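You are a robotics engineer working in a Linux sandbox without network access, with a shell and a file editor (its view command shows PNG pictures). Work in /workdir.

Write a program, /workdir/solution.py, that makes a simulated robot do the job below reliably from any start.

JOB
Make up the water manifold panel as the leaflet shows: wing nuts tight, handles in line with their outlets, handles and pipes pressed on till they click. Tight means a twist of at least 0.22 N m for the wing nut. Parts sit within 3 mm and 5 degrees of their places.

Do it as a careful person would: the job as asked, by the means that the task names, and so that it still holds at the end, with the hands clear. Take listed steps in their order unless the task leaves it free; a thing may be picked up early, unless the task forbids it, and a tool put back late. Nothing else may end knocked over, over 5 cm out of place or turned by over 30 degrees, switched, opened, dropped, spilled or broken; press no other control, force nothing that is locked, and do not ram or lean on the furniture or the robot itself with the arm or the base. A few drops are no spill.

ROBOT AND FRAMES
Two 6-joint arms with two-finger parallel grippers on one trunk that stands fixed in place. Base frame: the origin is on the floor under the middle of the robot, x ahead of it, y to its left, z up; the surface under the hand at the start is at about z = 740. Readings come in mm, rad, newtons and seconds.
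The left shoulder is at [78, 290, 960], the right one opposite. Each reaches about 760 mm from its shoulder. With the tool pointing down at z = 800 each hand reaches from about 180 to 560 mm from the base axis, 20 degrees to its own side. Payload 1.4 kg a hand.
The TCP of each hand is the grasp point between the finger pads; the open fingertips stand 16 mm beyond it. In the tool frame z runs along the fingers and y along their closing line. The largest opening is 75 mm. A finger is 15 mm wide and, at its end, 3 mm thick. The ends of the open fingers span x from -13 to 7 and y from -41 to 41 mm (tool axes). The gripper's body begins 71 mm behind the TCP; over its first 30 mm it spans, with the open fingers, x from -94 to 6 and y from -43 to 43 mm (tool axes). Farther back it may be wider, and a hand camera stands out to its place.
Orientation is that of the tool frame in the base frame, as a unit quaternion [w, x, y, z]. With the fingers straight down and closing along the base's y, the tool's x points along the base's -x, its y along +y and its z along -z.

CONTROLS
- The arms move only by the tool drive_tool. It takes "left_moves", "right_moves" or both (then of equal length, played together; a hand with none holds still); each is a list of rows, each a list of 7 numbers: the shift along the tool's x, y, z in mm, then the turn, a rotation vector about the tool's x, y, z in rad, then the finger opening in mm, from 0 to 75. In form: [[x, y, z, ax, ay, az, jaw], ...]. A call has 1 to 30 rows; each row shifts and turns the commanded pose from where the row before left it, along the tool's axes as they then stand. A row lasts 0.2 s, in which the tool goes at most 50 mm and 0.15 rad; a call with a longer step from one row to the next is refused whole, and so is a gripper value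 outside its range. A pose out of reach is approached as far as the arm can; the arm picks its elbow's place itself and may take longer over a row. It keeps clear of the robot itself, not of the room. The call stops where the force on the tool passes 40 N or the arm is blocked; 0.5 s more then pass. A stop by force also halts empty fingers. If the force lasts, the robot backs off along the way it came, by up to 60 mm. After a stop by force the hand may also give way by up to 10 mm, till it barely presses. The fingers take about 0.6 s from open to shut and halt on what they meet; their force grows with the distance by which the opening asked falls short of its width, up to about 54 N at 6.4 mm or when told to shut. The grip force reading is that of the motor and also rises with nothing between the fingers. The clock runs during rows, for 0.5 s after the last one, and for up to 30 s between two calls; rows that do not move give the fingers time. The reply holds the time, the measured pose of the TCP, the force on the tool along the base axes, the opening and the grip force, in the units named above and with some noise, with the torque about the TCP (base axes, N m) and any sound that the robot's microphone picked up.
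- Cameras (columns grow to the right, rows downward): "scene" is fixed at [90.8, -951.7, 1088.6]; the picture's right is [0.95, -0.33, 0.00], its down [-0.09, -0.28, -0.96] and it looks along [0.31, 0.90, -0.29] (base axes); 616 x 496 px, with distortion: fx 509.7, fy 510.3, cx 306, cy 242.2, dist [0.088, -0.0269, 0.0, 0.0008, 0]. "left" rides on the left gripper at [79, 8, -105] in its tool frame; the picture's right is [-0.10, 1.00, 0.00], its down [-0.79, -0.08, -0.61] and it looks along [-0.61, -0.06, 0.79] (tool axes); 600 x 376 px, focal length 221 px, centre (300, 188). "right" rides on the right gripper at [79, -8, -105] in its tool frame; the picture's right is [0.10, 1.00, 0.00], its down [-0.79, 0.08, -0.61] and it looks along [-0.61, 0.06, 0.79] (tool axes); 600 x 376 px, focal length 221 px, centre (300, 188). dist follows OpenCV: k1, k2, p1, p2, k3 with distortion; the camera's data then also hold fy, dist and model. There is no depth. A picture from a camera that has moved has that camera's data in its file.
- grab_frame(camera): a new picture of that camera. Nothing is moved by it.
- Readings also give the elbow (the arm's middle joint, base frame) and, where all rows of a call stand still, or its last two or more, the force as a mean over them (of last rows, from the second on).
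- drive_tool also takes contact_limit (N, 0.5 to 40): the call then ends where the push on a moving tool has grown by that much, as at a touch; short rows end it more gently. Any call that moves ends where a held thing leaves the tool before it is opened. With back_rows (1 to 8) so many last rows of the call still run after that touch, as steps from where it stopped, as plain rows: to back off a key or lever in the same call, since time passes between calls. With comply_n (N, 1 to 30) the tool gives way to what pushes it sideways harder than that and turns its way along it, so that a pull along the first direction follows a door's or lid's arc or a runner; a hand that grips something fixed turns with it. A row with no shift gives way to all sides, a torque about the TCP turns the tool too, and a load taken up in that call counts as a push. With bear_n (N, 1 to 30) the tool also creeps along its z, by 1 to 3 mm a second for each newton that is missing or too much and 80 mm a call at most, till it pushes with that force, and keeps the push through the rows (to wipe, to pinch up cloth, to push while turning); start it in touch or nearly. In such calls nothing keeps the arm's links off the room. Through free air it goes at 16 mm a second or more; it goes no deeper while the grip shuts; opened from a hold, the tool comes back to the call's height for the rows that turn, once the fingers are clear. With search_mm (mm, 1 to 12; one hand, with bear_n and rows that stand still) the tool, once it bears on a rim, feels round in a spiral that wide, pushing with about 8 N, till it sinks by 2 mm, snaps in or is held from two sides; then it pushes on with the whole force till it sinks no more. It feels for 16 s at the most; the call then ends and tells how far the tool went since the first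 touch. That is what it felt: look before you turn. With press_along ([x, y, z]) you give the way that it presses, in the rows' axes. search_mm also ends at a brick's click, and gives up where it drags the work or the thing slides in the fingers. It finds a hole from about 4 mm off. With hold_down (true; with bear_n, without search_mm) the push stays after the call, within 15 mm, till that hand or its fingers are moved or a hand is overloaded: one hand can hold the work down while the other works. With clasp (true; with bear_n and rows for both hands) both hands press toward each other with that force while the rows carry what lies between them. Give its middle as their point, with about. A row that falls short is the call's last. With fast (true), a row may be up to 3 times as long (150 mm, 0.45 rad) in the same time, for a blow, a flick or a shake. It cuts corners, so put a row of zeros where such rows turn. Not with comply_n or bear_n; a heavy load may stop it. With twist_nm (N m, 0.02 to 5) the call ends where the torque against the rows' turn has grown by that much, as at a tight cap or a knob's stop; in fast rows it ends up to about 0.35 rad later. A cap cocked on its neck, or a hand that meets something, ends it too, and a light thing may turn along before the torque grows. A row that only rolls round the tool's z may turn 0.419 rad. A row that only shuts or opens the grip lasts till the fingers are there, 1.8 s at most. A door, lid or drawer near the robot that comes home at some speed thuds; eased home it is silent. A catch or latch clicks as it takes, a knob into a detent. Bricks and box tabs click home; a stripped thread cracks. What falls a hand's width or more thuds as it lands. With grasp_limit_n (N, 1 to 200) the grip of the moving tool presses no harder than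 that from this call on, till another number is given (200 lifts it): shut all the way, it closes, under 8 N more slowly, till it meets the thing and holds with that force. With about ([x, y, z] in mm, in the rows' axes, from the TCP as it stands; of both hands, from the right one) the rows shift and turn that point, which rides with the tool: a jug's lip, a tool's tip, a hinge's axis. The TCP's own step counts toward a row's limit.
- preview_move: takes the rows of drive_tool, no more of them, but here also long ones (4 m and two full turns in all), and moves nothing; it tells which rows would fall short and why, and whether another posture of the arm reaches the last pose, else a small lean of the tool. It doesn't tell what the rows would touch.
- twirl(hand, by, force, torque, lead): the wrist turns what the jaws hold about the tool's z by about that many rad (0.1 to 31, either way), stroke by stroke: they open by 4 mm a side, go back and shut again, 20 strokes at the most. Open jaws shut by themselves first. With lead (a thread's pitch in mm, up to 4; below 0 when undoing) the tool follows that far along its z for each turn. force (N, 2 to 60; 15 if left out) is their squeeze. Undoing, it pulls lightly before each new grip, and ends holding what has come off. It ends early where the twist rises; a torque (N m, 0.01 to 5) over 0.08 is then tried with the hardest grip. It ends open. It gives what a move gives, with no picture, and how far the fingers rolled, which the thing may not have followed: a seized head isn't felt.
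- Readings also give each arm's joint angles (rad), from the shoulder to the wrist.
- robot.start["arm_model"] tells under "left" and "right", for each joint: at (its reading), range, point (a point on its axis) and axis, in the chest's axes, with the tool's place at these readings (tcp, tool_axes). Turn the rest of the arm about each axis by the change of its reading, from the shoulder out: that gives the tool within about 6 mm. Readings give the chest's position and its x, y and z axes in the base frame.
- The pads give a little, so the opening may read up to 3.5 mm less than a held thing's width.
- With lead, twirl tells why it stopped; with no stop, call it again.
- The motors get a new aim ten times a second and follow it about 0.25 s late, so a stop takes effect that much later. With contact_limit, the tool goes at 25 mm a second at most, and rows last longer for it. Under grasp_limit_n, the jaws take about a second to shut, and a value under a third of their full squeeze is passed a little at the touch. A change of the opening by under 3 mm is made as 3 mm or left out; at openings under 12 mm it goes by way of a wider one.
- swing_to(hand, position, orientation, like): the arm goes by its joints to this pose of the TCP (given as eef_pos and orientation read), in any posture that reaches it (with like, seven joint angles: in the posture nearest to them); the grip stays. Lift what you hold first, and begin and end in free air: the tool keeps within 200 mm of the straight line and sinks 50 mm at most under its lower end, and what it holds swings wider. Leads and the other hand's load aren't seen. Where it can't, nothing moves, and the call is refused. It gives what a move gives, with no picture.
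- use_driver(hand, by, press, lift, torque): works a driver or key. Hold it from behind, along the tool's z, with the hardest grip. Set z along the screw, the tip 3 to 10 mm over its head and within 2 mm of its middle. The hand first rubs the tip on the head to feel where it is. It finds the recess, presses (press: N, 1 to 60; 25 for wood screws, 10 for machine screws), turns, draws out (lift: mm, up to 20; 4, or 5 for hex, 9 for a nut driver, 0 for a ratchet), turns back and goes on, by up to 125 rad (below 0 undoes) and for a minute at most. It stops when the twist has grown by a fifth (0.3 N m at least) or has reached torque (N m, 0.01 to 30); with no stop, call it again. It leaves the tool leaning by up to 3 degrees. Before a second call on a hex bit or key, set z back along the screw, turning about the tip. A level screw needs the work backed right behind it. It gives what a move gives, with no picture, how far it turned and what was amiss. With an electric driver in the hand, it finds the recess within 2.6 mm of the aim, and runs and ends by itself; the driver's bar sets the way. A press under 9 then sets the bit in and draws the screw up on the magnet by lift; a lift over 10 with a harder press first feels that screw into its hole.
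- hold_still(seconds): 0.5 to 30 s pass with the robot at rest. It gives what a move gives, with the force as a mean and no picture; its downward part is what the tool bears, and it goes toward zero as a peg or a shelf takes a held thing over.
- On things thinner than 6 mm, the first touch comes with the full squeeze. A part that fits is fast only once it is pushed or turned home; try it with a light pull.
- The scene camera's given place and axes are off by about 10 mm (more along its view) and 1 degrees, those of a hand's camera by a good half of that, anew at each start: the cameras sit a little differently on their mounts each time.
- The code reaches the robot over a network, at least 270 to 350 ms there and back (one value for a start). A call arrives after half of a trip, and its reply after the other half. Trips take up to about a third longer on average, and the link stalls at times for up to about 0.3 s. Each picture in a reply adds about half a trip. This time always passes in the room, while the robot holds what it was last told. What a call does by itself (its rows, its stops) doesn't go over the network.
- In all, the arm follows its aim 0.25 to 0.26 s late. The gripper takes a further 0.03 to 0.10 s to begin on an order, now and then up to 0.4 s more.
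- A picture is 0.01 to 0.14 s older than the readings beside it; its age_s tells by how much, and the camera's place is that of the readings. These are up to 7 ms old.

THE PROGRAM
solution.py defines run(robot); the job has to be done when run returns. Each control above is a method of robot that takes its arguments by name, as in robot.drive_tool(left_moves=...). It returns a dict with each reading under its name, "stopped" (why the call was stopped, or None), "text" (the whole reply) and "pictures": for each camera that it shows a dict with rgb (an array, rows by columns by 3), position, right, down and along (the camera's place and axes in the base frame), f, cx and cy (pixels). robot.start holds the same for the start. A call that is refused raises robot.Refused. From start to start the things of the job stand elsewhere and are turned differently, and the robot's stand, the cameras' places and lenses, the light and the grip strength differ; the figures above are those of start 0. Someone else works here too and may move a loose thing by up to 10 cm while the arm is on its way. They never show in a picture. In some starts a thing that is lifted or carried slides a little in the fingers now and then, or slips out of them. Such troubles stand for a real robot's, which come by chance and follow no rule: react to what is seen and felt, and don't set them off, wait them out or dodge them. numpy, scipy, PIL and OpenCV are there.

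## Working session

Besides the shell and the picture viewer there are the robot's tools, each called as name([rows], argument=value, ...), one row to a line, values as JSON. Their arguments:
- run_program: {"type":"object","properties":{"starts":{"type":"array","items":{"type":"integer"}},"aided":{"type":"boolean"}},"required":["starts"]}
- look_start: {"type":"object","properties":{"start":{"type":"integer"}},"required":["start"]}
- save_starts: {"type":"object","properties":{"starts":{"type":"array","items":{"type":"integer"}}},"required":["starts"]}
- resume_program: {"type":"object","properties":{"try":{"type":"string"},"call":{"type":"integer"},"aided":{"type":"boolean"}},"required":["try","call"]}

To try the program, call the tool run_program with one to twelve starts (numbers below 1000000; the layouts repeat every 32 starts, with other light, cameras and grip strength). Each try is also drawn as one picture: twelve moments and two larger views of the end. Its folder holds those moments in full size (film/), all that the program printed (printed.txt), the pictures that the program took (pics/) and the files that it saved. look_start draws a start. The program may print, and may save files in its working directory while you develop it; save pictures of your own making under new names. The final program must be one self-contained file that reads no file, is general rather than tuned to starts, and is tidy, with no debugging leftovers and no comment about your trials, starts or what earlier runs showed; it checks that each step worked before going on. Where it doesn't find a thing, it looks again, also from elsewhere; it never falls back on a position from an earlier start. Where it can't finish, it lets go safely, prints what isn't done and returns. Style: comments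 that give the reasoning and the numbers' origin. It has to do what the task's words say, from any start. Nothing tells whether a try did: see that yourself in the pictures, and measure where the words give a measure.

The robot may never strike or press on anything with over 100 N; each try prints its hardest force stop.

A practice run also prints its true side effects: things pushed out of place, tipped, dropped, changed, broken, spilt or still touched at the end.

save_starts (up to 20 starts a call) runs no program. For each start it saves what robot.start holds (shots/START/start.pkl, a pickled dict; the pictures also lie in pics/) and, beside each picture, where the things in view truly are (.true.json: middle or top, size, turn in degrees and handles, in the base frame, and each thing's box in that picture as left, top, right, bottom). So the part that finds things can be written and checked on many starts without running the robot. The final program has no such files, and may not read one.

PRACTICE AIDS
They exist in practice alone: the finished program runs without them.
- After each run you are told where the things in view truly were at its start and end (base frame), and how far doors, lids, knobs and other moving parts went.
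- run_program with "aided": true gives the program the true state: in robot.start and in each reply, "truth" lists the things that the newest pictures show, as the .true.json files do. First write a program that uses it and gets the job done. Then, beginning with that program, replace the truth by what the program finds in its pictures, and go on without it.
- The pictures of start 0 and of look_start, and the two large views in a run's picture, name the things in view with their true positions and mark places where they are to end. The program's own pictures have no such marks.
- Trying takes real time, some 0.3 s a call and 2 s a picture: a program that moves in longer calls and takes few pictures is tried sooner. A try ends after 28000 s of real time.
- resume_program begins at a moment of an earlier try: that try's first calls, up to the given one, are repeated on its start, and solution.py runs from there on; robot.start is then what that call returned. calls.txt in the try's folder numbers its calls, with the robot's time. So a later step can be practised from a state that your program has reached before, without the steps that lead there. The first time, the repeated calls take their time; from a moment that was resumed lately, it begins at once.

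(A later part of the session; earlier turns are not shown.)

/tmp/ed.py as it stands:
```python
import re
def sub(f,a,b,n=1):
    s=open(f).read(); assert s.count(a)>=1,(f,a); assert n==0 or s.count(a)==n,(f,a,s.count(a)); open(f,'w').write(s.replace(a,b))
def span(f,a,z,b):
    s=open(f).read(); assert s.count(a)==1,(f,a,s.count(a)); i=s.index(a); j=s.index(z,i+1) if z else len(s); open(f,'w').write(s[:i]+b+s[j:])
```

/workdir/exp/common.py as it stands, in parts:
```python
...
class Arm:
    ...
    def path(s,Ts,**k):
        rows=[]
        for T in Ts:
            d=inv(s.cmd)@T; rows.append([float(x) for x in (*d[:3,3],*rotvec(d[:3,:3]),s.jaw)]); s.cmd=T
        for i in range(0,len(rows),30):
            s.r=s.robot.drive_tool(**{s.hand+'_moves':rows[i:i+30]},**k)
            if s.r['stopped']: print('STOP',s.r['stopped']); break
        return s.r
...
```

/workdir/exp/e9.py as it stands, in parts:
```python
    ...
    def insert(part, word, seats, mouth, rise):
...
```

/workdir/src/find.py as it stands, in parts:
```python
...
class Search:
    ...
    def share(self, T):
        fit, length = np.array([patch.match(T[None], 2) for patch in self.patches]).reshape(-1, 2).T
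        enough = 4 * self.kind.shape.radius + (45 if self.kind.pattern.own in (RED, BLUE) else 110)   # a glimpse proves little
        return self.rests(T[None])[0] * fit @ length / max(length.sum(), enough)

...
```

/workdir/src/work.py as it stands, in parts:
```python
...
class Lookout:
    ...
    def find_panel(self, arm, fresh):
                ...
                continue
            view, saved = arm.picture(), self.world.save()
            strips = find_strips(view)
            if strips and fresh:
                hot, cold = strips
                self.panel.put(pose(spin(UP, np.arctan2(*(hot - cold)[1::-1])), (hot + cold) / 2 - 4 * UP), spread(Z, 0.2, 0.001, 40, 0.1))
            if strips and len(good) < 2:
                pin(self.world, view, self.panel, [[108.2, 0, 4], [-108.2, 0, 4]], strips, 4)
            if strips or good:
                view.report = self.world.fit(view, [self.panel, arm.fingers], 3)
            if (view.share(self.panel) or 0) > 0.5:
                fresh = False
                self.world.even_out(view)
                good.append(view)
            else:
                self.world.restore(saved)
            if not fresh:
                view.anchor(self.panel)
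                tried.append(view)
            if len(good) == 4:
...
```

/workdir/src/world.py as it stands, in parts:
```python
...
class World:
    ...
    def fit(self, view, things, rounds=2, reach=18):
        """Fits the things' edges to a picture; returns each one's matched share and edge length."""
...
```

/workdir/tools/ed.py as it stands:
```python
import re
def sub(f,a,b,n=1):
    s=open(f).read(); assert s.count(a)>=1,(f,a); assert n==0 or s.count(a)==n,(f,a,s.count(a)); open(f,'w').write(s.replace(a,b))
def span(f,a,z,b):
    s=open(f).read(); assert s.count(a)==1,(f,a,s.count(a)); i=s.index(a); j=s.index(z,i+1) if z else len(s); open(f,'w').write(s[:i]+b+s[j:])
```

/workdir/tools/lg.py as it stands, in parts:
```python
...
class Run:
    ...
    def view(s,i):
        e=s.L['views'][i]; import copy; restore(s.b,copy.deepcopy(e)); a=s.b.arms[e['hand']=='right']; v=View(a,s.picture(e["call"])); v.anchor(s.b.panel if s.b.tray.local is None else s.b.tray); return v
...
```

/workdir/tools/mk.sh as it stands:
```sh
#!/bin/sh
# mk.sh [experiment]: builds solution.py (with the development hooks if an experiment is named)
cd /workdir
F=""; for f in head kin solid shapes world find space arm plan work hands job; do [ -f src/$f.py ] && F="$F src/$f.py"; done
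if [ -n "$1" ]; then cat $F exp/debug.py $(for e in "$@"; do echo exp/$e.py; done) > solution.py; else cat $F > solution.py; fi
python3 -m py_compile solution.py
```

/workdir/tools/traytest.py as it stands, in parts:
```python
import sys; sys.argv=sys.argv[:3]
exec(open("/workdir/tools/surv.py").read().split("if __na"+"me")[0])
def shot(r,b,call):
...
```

```bash
cd /workdir; python3 - <<'EOF'
import sys; sys.path.insert(0,'/workdir/tools')
from ed import *
sub('src/work.py',"""            if strips or good:
                view.report = self.world.fit(view, [self.panel, arm.fingers], 3)
            if (view.share(self.panel) or 0) > 0.5:
""","""            unsure = not (strips or good)   # then the edges may lie as far off as 10 degrees of the arm's errors put them
            if strips or not fresh:
                view.report = self.world.fit(view, [self.panel, arm.fingers], 3, 40 if unsure else 18)
            if (view.share(self.panel) or 0) > 0.5 + 0.12 * unsure:
""")
EOF
cat src/arm.py; sh tools/mk.sh full; ls STOP 2>/dev/null
```

```text
# ---------------------------------------------------------------- moving

class Trouble(Exception):
    """A step did not work; the message says how."""


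class Slipped(Trouble):
    """What the hand held is gone."""


def tool(azimuth, lean, roll=0):
    """The fingers lean from straight down toward the azimuth, and the hand is rolled about them."""
    return spin(UP, azimuth) @ spin([0, -1, 0], lean) @ spin(UP, roll) @ DOWN


def poses(R, p):
    T = np.zeros(np.broadcast_shapes(R.shape[:-2], np.shape(p)[:-1]) + (4, 4))
    T[..., :3, :3], T[..., :3, 3], T[..., 3, 3] = R, p, 1
    return T


def moved(T, shift):
    return poses(T[..., :3, :3], T[..., :3, 3] + shift)


def backed(T, way):
    return moved(T, -way * T[..., :3, 2])


def apart(A, B):
    """The distance and the angle between two poses."""
    return np.linalg.norm(A[:3, 3] - B[:3, 3]), np.linalg.norm(rotvec(A[:3, :3].T @ B[:3, :3]))


def blend(A, B, shares):
    v = rotvec(A[:3, :3].T @ B[:3, :3])
    return [pose(A[:3, :3] @ rot(v * t), A[:3, 3] + (B[:3, 3] - A[:3, 3]) * t) for t in shares]


def between(A, B, step, turn):
    """Poses from A to B; the last steps shrink, since a joint that stops from speed overshoots by chance."""
    distance, angle = apart(A, B)
    rows, steps = max(distance / step, angle / turn), [min(1.5 / step, 1)]
    while sum(steps) < rows:
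        steps.append(min(steps[-1] * 1.7, 1))
    return blend(A, B, np.cumsum(steps[::-1]) / sum(steps))


class Arm(Limb):
    """Poses given to it are true ones; its aim is the pose last commanded, in the readings' terms."""
    # By how much the aim may lead each joint before it turns, in rad, by the readings. The elbow's
    # sign is opposite so that, in a tremor, it takes back most of what the shoulder moves the hand.
    FRICTION = np.array([3.5, 9, -10, 12, 12, 14]) / 1000
    SOFT = np.array([3, 2.8, 2.2, 55, 47, 45]) / 1000   # rad by which each joint lags for a N m, likewise
    TREMOR = np.array([3, -2.8, 2.5, -2.1, 1.7, -1.4, 1.1, -0.9, 0])
    CLEAR = 10   # mm that a travelling hand keeps beyond its margins, as it trails and cuts corners

    def __init__(self, world, robot, hand):
        super().__init__(world, robot.start, hand)
        self.robot, self.side = robot, 1 if hand == 'left' else -1
        self.aim, self.jaw = read_pose(robot.start, hand), 75.0
        self.other, self.reply, self.sounds = None, robot.start, ''
        self.hold(None)
        self.rest = np.array([-1.05, -0.2, 1.9, 1.35, np.pi / 2, 0])   # hand down, out at its own side

    @property
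    def read(self):
        return self.chain.fk(self.q)

    @property
    def lead(self):
        return self.chain.ik(self.aim)[0] - self.q

    @property
    def column(self):
        return self.chain.point[0], self.T[:3, 3]

    @property
    def parked(self):
        return self.chain.point[0], self.chain.fk(self.rest)[:3, 3]

    @property
    def force(self):
        return np.linalg.norm(self.reply.get(self.hand + '_mean force', self.reply[self.hand + '_force']))

    def hold(self, part):
        self.held, self.trim = part, 0
        self.bear(0)

    def bear(self, push):
        """From now on the tool is to push straight down with so many N: that counts as a load below zero."""
        self.load, self._T = (self.held.kind.mass if self.held else 0) - push / 9.81, None

    def sag(self, q):
        """By how much the aim must lead each joint to bear the load."""
        p, axes, T = self._joints(q)
        point = carry(T @ self.held.local, self.held.shape.middle[None]) if self.held else T[:3, 3]
        return self.trim + self.SOFT * (np.cross(point - p, 9.81e-3 * self.load * UP) * axes).sum(1)

    def _note(self, reply):
        self.sounds += str(reply.get('heard', ''))
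        for arm in self, self.other:
            arm.reply = reply
            arm.set(arm.chain.ik(read_pose(reply, arm.hand))[0], reply[arm.hand + '_opening'])
        return reply['stopped']

    def _call(self, rows, **how):
        return self._note(self.robot.drive_tool(**{self.hand + '_moves': [[*map(float, row), self.jaw] for row in rows]}, **how))

    def take_aim(self):
        """Names the aim outright, where the tool stands: rows only add to it, and a stop leaves it unknown."""
        aim = self.chain.fk(self.q + self.sag(self.q))
        with suppress(self.robot.Refused):
            self._note(self.robot.swing_to(hand=self.hand, position=aim[:3, 3].tolist(), like=self.reply[self.hand + '_joint angles'],
                                           orientation=np.roll(Rot.from_matrix(aim[:3, :3]).as_quat(), 1).tolist()))
            self.aim = aim

    def drive(self, aims, rest=0, **how):
        """Runs through these aims and rests; returns why it was stopped, if it was."""
        rows, reached = [], [self.aim]
        for a, b in zip([self.aim, *aims], aims):   # a row may go 50 mm and 0.15 rad
            for aim in blend(a, b, np.linspace(0, 1, int(max(np.divide(apart(a, b), (49, 0.149)))) + 2)[1:]):
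                step = inv(reached[-1]) @ aim   # the robot takes a row to 0.1 mm; the next one makes up the rest
                rows.append(np.r_[step[:3, 3].round(1), rotvec(step[:3, :3]).round(4)])
                reached.append(reached[-1] @ nudge(np.roll(rows[-1], 3)))
        rows += [np.zeros(6)] * rest
        for first in range(0, len(rows), 30):
            stopped = self._call(rows[first:first + 30], **how)
            self.aim = reached[:first + 31][-1]
            if stopped:   # the arm falls back to where it was stopped, and about there lies its new aim
                self._call(np.zeros((2, 6)))
                self.aim = self.read
            if self.held is not None and self.jaw == 0 and self.opening < 0.6 * self.held.width - 2:
                raise Slipped('the %s slipped out of the fingers' % self.held.name)
            if stopped:
                return stopped

    def grip(self, opening):
        self.jaw = float(np.clip(opening, 0, 75))
        self.drive([], 2)

    def line(self, T, step=10, rest=1, **how):
        """Goes straight to a pose, keeping the lead that the aim has over the soft joints."""
        return self.drive(between(self.aim, self.chain.fk(self.reading(T) + self.lead), step, 0.1), rest, **how)

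    def follow(self, way, **how):
        """Moves along a curve from where it stands; the aim leads each joint by its friction, so that it keeps to it."""
        q = np.array([self.q] + [self.reading(T) for T in way])
        leads = 0.8 * abs(self.FRICTION) * np.tanh(np.gradient(q, axis=0) / 0.004)
        leads[0] *= 0.5
        return self.drive(self.chain.fk(q + leads), 1, **how)

    def relax(self):
        """Takes the aim back to where the tool is, so that it no longer pushes."""
        T = self.T
        self.bear(0)
        q = self.reading(T)
        if abs((self.q + self.lead - q) / self.FRICTION).max() > 1:
            self.drive(between(self.aim, self.chain.fk(q), 12, 0.1), 1)

    def settle(self, T, shake=3):
        """Goes to a pose exactly: a dying tremor of the aim leaves each joint in the middle of its friction."""
        q = self.reading(T)
        goal = self.chain.fk(q + self.sag(q))
        way = between(self.aim, goal, 6, 0.09) + [goal] * 4
        tremor = np.r_[np.zeros(max(len(way) - len(self.TREMOR), 0)), self.TREMOR.clip(-shake, shake)]
        q = self.chain.ik(np.array(way + [goal] * (len(tremor) - len(way))))[0]
        stopped = self.drive(self.chain.fk(q + np.outer(tremor, self.FRICTION)))
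        if stopped:
            raise Trouble('the %s arm was %s' % (self.hand, stopped))

    def line_up(self, T, shake=2.5):
        """Settles in free air till the joints happen to stop right, and learns how a heavy load drags on them."""
        for _ in range(4):
            self.settle(T, shake)
            self.trim += 0.6 * (self.reading(T) - self.q) * (self.load > 0)
            if np.less(apart(self.T, T), (1.3, 0.017)).all():
                break

    def headroom(self, T, relief):
        """How far the forearm and the wrist's motor, 58 mm across, stay beyond 12 mm over all that is there."""
        F = [self._base() @ F for F in self.chain.frames(self.chain.ik(inv(self._base()) @ T)[0])[2:4]]
        (elbow, joint, motor), (pitch, swing) = self.chain.point[2:5], self.chain.axis[3:5]
        outward = swing * np.sign(swing @ (motor - joint))
        forearm = carry(F[0], joint + np.outer([-0.1, 0, 0.1, 0.2, 0.35], elbow - joint))
        motor = carry(F[1], motor + np.array([(a, b, c) for a in (0, 32) for b in (-15, 15) for c in (-15, 15)]) @ [outward, pitch, np.cross(pitch, swing)])
        return np.minimum((forearm[..., 2] - relief.top(forearm, -2)).min(1) - 50, (motor[..., 2] - relief.top(motor, -1)).min(1) - 27)

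    def reaches(self, T, relief):
        """The room to the joints' limits at these poses; below 0 also where the arm comes too low,
        or where the fingers' roots, which the robot reckons as wide open, come near its stand."""
        room = self.room(T)
        roots = carry(inv(self._base()) @ T, np.array([(x, y, -62) for x in (-92, 6) for y in (-68, 68)]))
        room[(roots[..., ::2] < np.add(relief.STAND, 5)).all(2).any(1)] = -1
        near = np.nonzero(room > 0)[0]
        room[near[self.headroom(T[near], relief) < 0]] = -1
        return room

    def clearance(self, T, relief):
        """How far the arm and what it holds stay beyond their margins at each of these poses."""
        clear = (relief.gap(carry(T.astype('f4'), skin(max(self.opening, self.jaw))), 1) - SKIN_MARGIN).min(1)
        if self.held is not None:
            clear = np.minimum(clear, relief.gap(carry(T @ self.held.local, self.held.shape.points), 1).min(1) - 2)
        return np.minimum(clear, self.headroom(T, relief) + 5)

    def way_out(self, q, relief):
        """Joint angles along the straight line by which the hand gets from q into free air: back, or up with a load."""
        T, way = self.true(q), np.arange(0, 80, 3)
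        T = moved(T, np.outer(way, -T[:3, 2] if self.held is None else UP))
        clear, room = self.clearance(T, relief), self.room(T)
        able = np.cumprod((clear > min(clear[0], 3) - 1.5) & (room > min(room[0], 0.03) - 0.01))
        last = np.where(able, clear.clip(None, self.CLEAR) - way / 50, -99).argmax()
        return self.chain.ik(inv(self._base()) @ T[:last + 1])[0] - self._bend(q)

    def way_to(self, q, relief):
        """A free way to q in three legs: out, across by the joints with the shoulder raised as needed, and in.

        Returns the joint angles along it and the share of full speed at each, or None."""
        out, into = self.way_out(self.q, relief), self.way_out(q, relief)[::-1]
        t, ways = np.linspace(0, 1, 121)[:, None], []
        for lift, early in [(0, 0)] + [(lift, early) for lift in (0.06, 0.15, 0.3, 0.5) for early in (0, 0.15)]:
            along = np.clip((t - early) / (1 - 2 * early), 0, 1)
            way = out[-1] + (into[0] - out[-1]) * along
            way[:, 1] -= lift * np.sin(np.pi * np.minimum(np.minimum(t, 1 - t) * 2, 0.5))[:, 0]
            T = self._base() @ self.chain.fk(way + self._bend(self.q) * (1 - along) + self._bend(q) * along)
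            clear = self.clearance(T, relief)
            ends, gone = clear[[0, -1]], np.linalg.norm(T[:, None, :3, 3] - T[[0, -1], :3, 3], axis=2)
            if (clear > (np.minimum(ends, 3) - 1.5 + gone / 20).min(1).clip(None, 4)).all():
                spare = (clear - (ends - 1.5 + gone / 3).min(1).clip(None, self.CLEAR)).min()
                ways.append((spare - lift, way, clear))
                if spare >= 0:
                    break
        if ways:
            _, way, clear = max(ways, key=lambda way: way[0])
            pace = np.r_[[0.25] * len(out), np.interp(clear, [3, self.CLEAR + 2], [0.3, 1]), [0.25] * len(into)]
            return np.vstack([out, way, into]), pace

    def go(self, T, relief, rest=3):
        """Takes the hand through free air to a pose."""
        self.take_aim()
        q = self.reading(T)
        plan = self.way_to(q, relief)
        if plan is None:
            raise Trouble('no free way for the %s arm' % self.hand)
        way, pace = plan
        A = self.chain.fk(way)
        turns = np.arccos(np.clip((np.einsum('nij,nij->n', A[1:, :3, :3], A[:-1, :3, :3]) - 1) / 2, -1, 1))
        steps = np.r_[0, np.maximum(np.linalg.norm(np.diff(A[:, :3, 3], axis=0), axis=1) / 36, turns / 0.13)] + 1e-6
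        gone = np.cumsum(steps)   # in rows at full speed; the pace takes about three rows to change
        rows = np.cumsum(steps / (pace + 0.45 * abs(gone - gone[:, None])).min(1))
        way += self.lead + np.outer(gone / gone[-1], self.sag(q) - self.lead)
        at = np.linspace(0, rows[-1], int(rows[-1]) + 2)[1:]
        stopped = self.drive(self.chain.fk(np.array([np.interp(at, rows, joint) for joint in way.T]).T), rest)
        # Friction alone reads up to about 15 N; more than that, with the aim well ahead, is a touch.
        if self.force > 17 and abs((self.lead - self.sag(q)) / self.FRICTION).max() > 2.5:
            self.relax()
            stopped = 'it touched something'
        if stopped or apart(self.T, T)[0] > 25:
            raise Trouble('the %s arm fell short: %s' % (self.hand, stopped))

    def picture(self):
        """A picture at rest. It goes with fresh readings, as its own given place strays from them by up to 3 mm."""
        self.drive([], 1)
        reply = self.robot.grab_frame(camera=self.hand)
        self.sounds += str(reply.get('heard', ''))
        self.age()
        return View(self, reply['pictures'][self.hand])
```

run_program(starts=[4,30,37,50], aided=true)

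```text
start 4: the program ran to its end; ended at 3763 s after 1588 calls; force stops 0; side effects: none; picture: runs/031_start4/film.png
truly, at the start (base frame, mm): manifold panel middle [484.0, -126.0, 796.0], turned -89.0 degrees; hot manifold middle [530.0, -348.0, 779.0], turned -179.0 degrees; clamp bar middle [429.0, -458.0, 760.0], turned 1.0 degrees; cold manifold middle [521.0, 97.0, 779.0], turned 1.0 degrees; clamp bar middle [416.0, 202.0, 760.0], turned 1.0 degrees; wing nut middle [492.0, -508.0, 764.0], turned -163.0 degrees; red valve handle middle [661.0, -144.0, 754.0], turned -119.0 degrees; red pipe stub middle [616.0, -469.0, 799.0], turned -89.0 degrees; red valve handle middle [361.0, -364.0, 763.0], turned -89.0 degrees; red pipe stub middle [556.0, -470.0, 799.0], turned -89.0 degrees; red valve handle middle [326.0, -424.0, 763.0], turned 134.0 degrees; red pipe stub middle [496.0, -471.0, 799.0], turned -89.0 degrees; wing nut middle [353.0, 226.0, 764.0], turned -89.0 degrees; blue valve handle middle [321.0, -175.0, 763.0], turned -85.0 degrees; blue pipe stub middle [603.0, 221.0, 799.0], turned -89.0 degrees; blue valve handle middle [329.0, -41.0, 763.0], turned -7.0 degrees
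truly, at the end (base frame, mm): manifold panel middle [484.0, -126.0, 796.0], turned -89.0 degrees; hot manifold middle [550.0, -117.0, 803.0], turned -89.0 degrees; clamp bar middle [486.0, -218.0, 818.0], turned 91.0 degrees; cold manifold middle [419.0, -122.0, 803.0], turned 91.0 degrees; clamp bar middle [482.0, -34.0, 818.0], turned 94.0 degrees; wing nut middle [486.0, -218.0, 834.0], turned 69.0 degrees; red valve handle middle [674.0, -127.0, 748.0], turned 176.0 degrees; red pipe stub middle [616.0, -469.0, 799.0], turned -89.0 degrees; red valve handle middle [552.0, -173.0, 820.0], turned -89.0 degrees; red pipe stub middle [556.0, -470.0, 799.0], turned -89.0 degrees; red valve handle middle [551.0, -123.0, 820.0], turned 91.0 degrees; red pipe stub middle [496.0, -471.0, 799.0], turned -89.0 degrees; wing nut middle [482.0, -34.0, 834.0], turned 143.0 degrees; blue valve handle middle [419.0, -178.0, 820.0], turned -88.0 degrees; blue pipe stub middle [603.0, 221.0, 799.0], turned -89.0 degrees; blue valve handle middle [418.0, -128.0, 820.0], turned -89.0 degrees
12 troubles: the clamp bar has turned in the fingers too far to be put in place; I find no way to grip the red handle and put it in place; I find no way to grip the red handle and put it in place; I find no way to grip the red handle and put it in place; I find no way to grip the red handle and put it in place; I do not find a red handle; I do not find a red handle; Not done: 3 x red pipe not fitted, 3 x blue pipe not fitted, 1 x red h

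start 30: the program ran to its end; ended at 3253 s after 1501 calls; force stops 0; side effects: none; picture: runs/031_start30/film.png
truly, at the start (base frame, mm): manifold panel middle [495.0, -100.0, 796.0], turned -89.0 degrees; hot manifold middle [539.0, -322.0, 779.0], turned -179.0 degrees; clamp bar middle [438.0, -431.0, 760.0], turned 1.0 degrees; cold manifold middle [532.0, 124.0, 779.0], turned 1.0 degrees; clamp bar middle [427.0, 229.0, 760.0], turned 1.0 degrees; wing nut middle [348.0, -459.0, 761.0], turned -11.0 degrees; red valve handle middle [518.0, -407.0, 763.0], turned 115.0 degrees; red pipe stub middle [626.0, -443.0, 799.0], turned -89.0 degrees; red valve handle middle [343.0, -371.0, 763.0], turned -152.0 degrees; red pipe stub middle [566.0, -444.0, 799.0], turned -89.0 degrees; red valve handle middle [320.0, -255.0, 748.0], turned 123.0 degrees; red pipe stub middle [506.0, -445.0, 799.0], turned -89.0 degrees; wing nut middle [364.0, 253.0, 764.0], turned -89.0 degrees; blue valve handle middle [317.0, 20.0, 748.0], turned 131.0 degrees; blue pipe stub middle [614.0, 247.0, 799.0], turned -89.0 degrees; blue valve handle middle [378.0, 111.0, 763.0], turned -50.0 degrees
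truly, at the end (base frame, mm): manifold panel middle [491.0, -99.0, 796.0], turned -88.0 degrees; hot manifold middle [556.0, -90.0, 803.0], turned -88.0 degrees; clamp bar middle [494.0, -191.0, 818.0], turned 92.0 degrees; cold manifold middle [425.0, -96.0, 803.0], turned 92.0 degrees; clamp bar middle [487.0, -7.0, 818.0], turned 93.0 degrees; wing nut middle [494.0, -191.0, 834.0], turned 137.0 degrees; red valve handle middle [557.0, -96.0, 820.0], turned 92.0 degrees; red pipe stub middle [596.0, -44.0, 854.0], turned -48.0 degrees; red valve handle middle [559.0, -146.0, 820.0], turned -88.0 degrees; red pipe stub middle [598.0, -94.0, 854.0], turned -57.0 degrees; red valve handle middle [555.0, -46.0, 820.0], turned 92.0 degrees; red pipe stub middle [600.0, -144.0, 854.0], turned -27.0 degrees; wing nut middle [487.0, -7.0, 834.0], turned 171.0 degrees; blue valve handle middle [425.0, -152.0, 820.0], turned 92.0 degrees; blue pipe stub middle [384.0, -154.0, 854.0], turned -149.0 degrees; blue valve handle middle [424.0, -102.0, 820.0], turned -88.0 degrees
1 troubles: the blue handle lies otherwise than I planned for; The panel is made up.

start 37: the program ran to its end; ended at 2915 s after 1323 calls; force stops 0; side effects: none; picture: runs/031_start37/film.png
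truly, at the start (base frame, mm): manifold panel middle [509.0, -185.0, 796.0], turned 96.0 degrees; hot manifold middle [534.0, -398.0, 779.0], turned -178.0 degrees; clamp bar middle [484.0, -560.0, 760.0], turned 92.0 degrees; cold manifold middle [522.0, 47.0, 779.0], turned 2.0 degrees; clamp bar middle [416.0, 151.0, 760.0], turned 2.0 degrees; wing nut middle [360.0, -510.0, 761.0], turned -45.0 degrees; red valve handle middle [364.0, -360.0, 763.0], turned -88.0 degrees; red pipe stub middle [622.0, -518.0, 799.0], turned -88.0 degrees; red valve handle middle [417.0, -504.0, 763.0], turned 106.0 degrees; red pipe stub middle [562.0, -520.0, 799.0], turned -88.0 degrees; red valve handle middle [304.0, -365.0, 748.0], turned 104.0 degrees; red pipe stub middle [502.0, -521.0, 799.0], turned -88.0 degrees; wing nut middle [352.0, 175.0, 764.0], turned -88.0 degrees; blue valve handle middle [379.0, 6.0, 763.0], turned 6.0 degrees; blue pipe stub middle [603.0, 172.0, 799.0], turned -88.0 degrees; blue valve handle middle [329.0, -212.0, 763.0], turned 23.0 degrees
truly, at the end (base frame, mm): manifold panel middle [509.0, -183.0, 796.0], turned 96.0 degrees; hot manifold middle [444.0, -196.0, 803.0], turned 96.0 degrees; clamp bar middle [500.0, -91.0, 818.0], turned 96.0 degrees; cold manifold middle [575.0, -184.0, 803.0], turned -85.0 degrees; clamp bar middle [517.0, -275.0, 818.0], turned -84.0 degrees; wing nut middle [500.0, -92.0, 834.0], turned -9.0 degrees; red valve handle middle [442.0, -190.0, 820.0], turned -84.0 degrees; red pipe stub middle [402.0, -194.0, 854.0], turned -71.0 degrees; red valve handle middle [447.0, -240.0, 820.0], turned 96.0 degrees; red pipe stub middle [397.0, -144.0, 854.0], turned -173.0 degrees; red valve handle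 middle [437.0, -140.0, 820.0], turned -85.0 degrees; red pipe stub middle [407.0, -244.0, 854.0], turned -42.0 degrees; wing nut middle [518.0, -275.0, 834.0], turned 108.0 degrees; blue valve handle middle [575.0, -178.0, 820.0], turned -85.0 degrees; blue pipe stub middle [612.0, -124.0, 854.0], turned -161.0 degrees; blue valve handle middle [580.0, -227.0, 820.0], turned 96.0 degrees
2 troubles: I find no way to grip the clamp bar and put it in place; I find no way to grip the clamp bar and put it in place; The panel is made up.

start 50: the program ran to its end; ended at 3342 s after 1500 calls; force stops 0; side effects: none; picture: runs/031_start50/film.png
truly, at the start (base frame, mm): manifold panel middle [440.0, -190.0, 796.0], turned -90.0 degrees; hot manifold middle [481.0, -413.0, 779.0], turned 180.0 degrees; clamp bar middle [378.0, -520.0, 760.0], turned 0.0 degrees; cold manifold middle [481.0, 33.0, 779.0], turned 0.0 degrees; clamp bar middle [378.0, 140.0, 760.0], turned 0.0 degrees; wing nut middle [262.0, -553.0, 748.0], turned -132.0 degrees; red valve handle middle [312.0, -406.0, 763.0], turned 114.0 degrees; red pipe stub middle [565.0, -535.0, 799.0], turned -90.0 degrees; red valve handle middle [338.0, -522.0, 763.0], turned -39.0 degrees; red pipe stub middle [505.0, -535.0, 799.0], turned -90.0 degrees; red valve handle middle [290.0, -472.0, 763.0], turned -93.0 degrees; red pipe stub middle [445.0, -535.0, 799.0], turned -90.0 degrees; wing nut middle [315.0, 165.0, 764.0], turned -90.0 degrees; blue valve handle middle [614.0, -134.0, 758.0], turned 90.0 degrees; blue pipe stub middle [565.0, 155.0, 799.0], turned -90.0 degrees; blue valve handle middle [563.0, 190.0, 763.0], turned -110.0 degrees
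truly, at the end (base frame, mm): manifold panel middle [440.0, -190.0, 796.0], turned -90.0 degrees; hot manifold middle [505.0, -184.0, 803.0], turned -90.0 degrees; clamp bar middle [439.0, -97.0, 818.0], turned 90.0 degrees; cold manifold middle [374.0, -183.0, 803.0], turned 90.0 degrees; clamp bar middle [439.0, -282.0, 818.0], turned -90.0 degrees; wing nut middle [440.0, -98.0, 834.0], turned 25.0 degrees; red valve handle middle [506.0, -240.0, 820.0], turned 90.0 degrees; red pipe stub middle [547.0, -140.0, 854.0], turned -41.0 degrees; red valve handle middle [506.0, -190.0, 820.0], turned -90.0 degrees; red pipe stub middle [547.0, -240.0, 854.0], turned -61.0 degrees; red valve handle middle [506.0, -140.0, 820.0], turned -90.0 degrees; red pipe stub middle [547.0, -190.0, 854.0], turned -61.0 degrees; wing nut middle [440.0, -282.0, 834.0], turned 131.0 degrees; blue valve handle middle [373.0, -189.0, 820.0], turned 89.0 degrees; blue pipe stub middle [332.0, -189.0, 854.0], turned -135.0 degrees; blue valve handle middle [373.0, -139.0, 820.0], turned -90.0 degrees
4 troubles: I do not find a blue pipe; the hot manifold is not where I thought; I find no way to grip the blue handle and put it in place; I find no way to grip the blue handle and put it in place; The panel is made up.
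```

```bash
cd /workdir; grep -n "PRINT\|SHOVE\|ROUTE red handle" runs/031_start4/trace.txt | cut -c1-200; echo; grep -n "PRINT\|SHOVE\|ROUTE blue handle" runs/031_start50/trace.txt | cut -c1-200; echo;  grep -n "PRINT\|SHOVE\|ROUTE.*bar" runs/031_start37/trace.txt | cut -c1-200
```

```text
168:[280 771s] PRINT Trouble: the clamp bar has turned in the fingers too far to be put in place
368:[877 2565s] ROUTE red handle [ 365. -367.  763.] tilt 1 cost 2.0 right w 16.0 d 10 lean [19. 20.] goal 0 [ 556. -176.  811.] 1s
395:[916 2687s] ROUTE red handle [ 329. -427.  762.] tilt 2 cost 2.2 right w 16.0 d 10 lean [18. 20.] goal 0 [ 555. -126.  811.] 1s
422:[955 2814s] PRINT Trouble: I find no way to grip the red handle and put it in place
526:[1105 3292s] SHOVE red handle [ 671. -148.  753.]
531:[1119 3329s] SHOVED [ 682. -140.  753.]
532:[1119 3329s] PRINT Trouble: I find no way to grip the red handle and put it in place
537:[1130 3347s] SHOVE red handle [ 681. -134.  748.]
542:[1142 3377s] SHOVED [ 693. -125.  749.]
543:[1142 3377s] PRINT Trouble: I find no way to grip the red handle and put it in place
548:[1156 3400s] SHOVE red handle [ 679. -132.  749.]
549:[1156 3407s] SHOVED [ 679. -132.  749.]
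550:[1156 3407s] PRINT Trouble: I find no way to grip the red handle and put it in place
627:[1284 3670s] PRINT Trouble: I do not find a red handle
720:[1414 3941s] PRINT Trouble: I do not find a red handle
733:[1432 3975s] PRINT Trouble: I find no way to grip the red handle and put it in place
738:[1440 3993s] SHOVE red handle [ 680. -132.  749.]
739:[1440 4000s] SHOVED [ 680. -132.  749.]
740:[1440 4000s] PRINT Trouble: I find no way to grip the red handle and put it in place
745:[1448 4023s] SHOVE red handle [ 680. -132.  748.]
746:[1448 4030s] SHOVED [ 680. -132.  748.]
747:[1448 4030s] PRINT Trouble: I find no way to grip the red handle and put it in place
752:[1457 4053s] SHOVE red handle [ 680. -132.  748.]
753:[1457 4060s] SHOVED [ 680. -132.  748.]
754:[1457 4060s] PRINT Trouble: I find no way to grip the red handle and put it in place
827:[1586 4336s] PRINT Trouble: I do not find a red handle
830:[1588 4340s] PRINT Not done: 3 x red pipe not fitted, 3 x blue pipe not fitted, 1 x red handle not fitted
831:[1588 4340s] PRINT calls 1588 secs 4340 cpu 709

175:[290 735s] PRINT Trouble: I do not find a blue pipe
226:[353 909s] ROUTE blue handle [ 626. -134.  756.] tilt 38 cost 13.0 right w 16.0 d 10 lean [29. 42.] goal None [349.  38. 758.] 3s
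238:[379 970s] PRINT Trouble: the hot manifold is not where I thought
536:[1057 2939s] ROUTE blue handle [321.  99. 763.] tilt 1 cost 1.4 right w 16.0 d 7 lean [1. 0.] goal 0 [ 384. -239.  811.] 1s
564:[1104 3072s] PRINT Trouble: I find no way to grip the blue handle and put it in place
569:[1112 3085s] ROUTE blue handle [346.  31. 763.] tilt 1 cost 1.0 right w 16.0 d 7 lean [1. 0.] goal 0 [ 384. -189.  811.] 1s
594:[1151 3176s] SHOVE blue handle [572. 192. 763.]
599:[1164 3226s] SHOVED [529. 187. 763.]
600:[1164 3226s] PRINT Trouble: I find no way to grip the blue handle and put it in place
605:[1175 3242s] ROUTE blue handle [538. 180. 763.] tilt 0 cost 11.5 left w 40.0 d 12 lean [41. 26.] goal None [350.  11. 757.] 4s
619:[1198 3291s] ROUTE blue handle [350.  11. 763.] tilt 1 cost 0.9 right w 16.0 d 7 lean [1. 0.] goal 0 [ 384. -140.  811.] 1s
828:[1500 4130s] PRINT The panel is made up.
829:[1500 4130s] PRINT calls 1500 secs 4130 cpu 549

98:[184 479s] PRINT Trouble: I find no way to grip the clamp bar and put it in place
103:[194 499s] ROUTE clamp bar [424. 148. 760.] tilt 1 cost 3.8 right w 16 d 11.0 lean [20. 20.] goal 0 [ 521. -282.  812.] 1s
145:[256 667s] SHOVE clamp bar [ 483. -566.  760.]
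150:[267 718s] SHOVED [ 425. -554.  760.]
151:[267 718s] PRINT Trouble: I find no way to grip the clamp bar and put it in place
156:[275 738s] ROUTE clamp bar [ 434. -562.  760.] tilt 0 cost 11.6 right w 16 d 12.5 lean [29. 30.] goal 0 [504. -99. 812.] 9s
694:[1323 3883s] PRINT The panel is made up.
695:[1323 3883s] PRINT calls 1323 secs 3883 cpu 371
```

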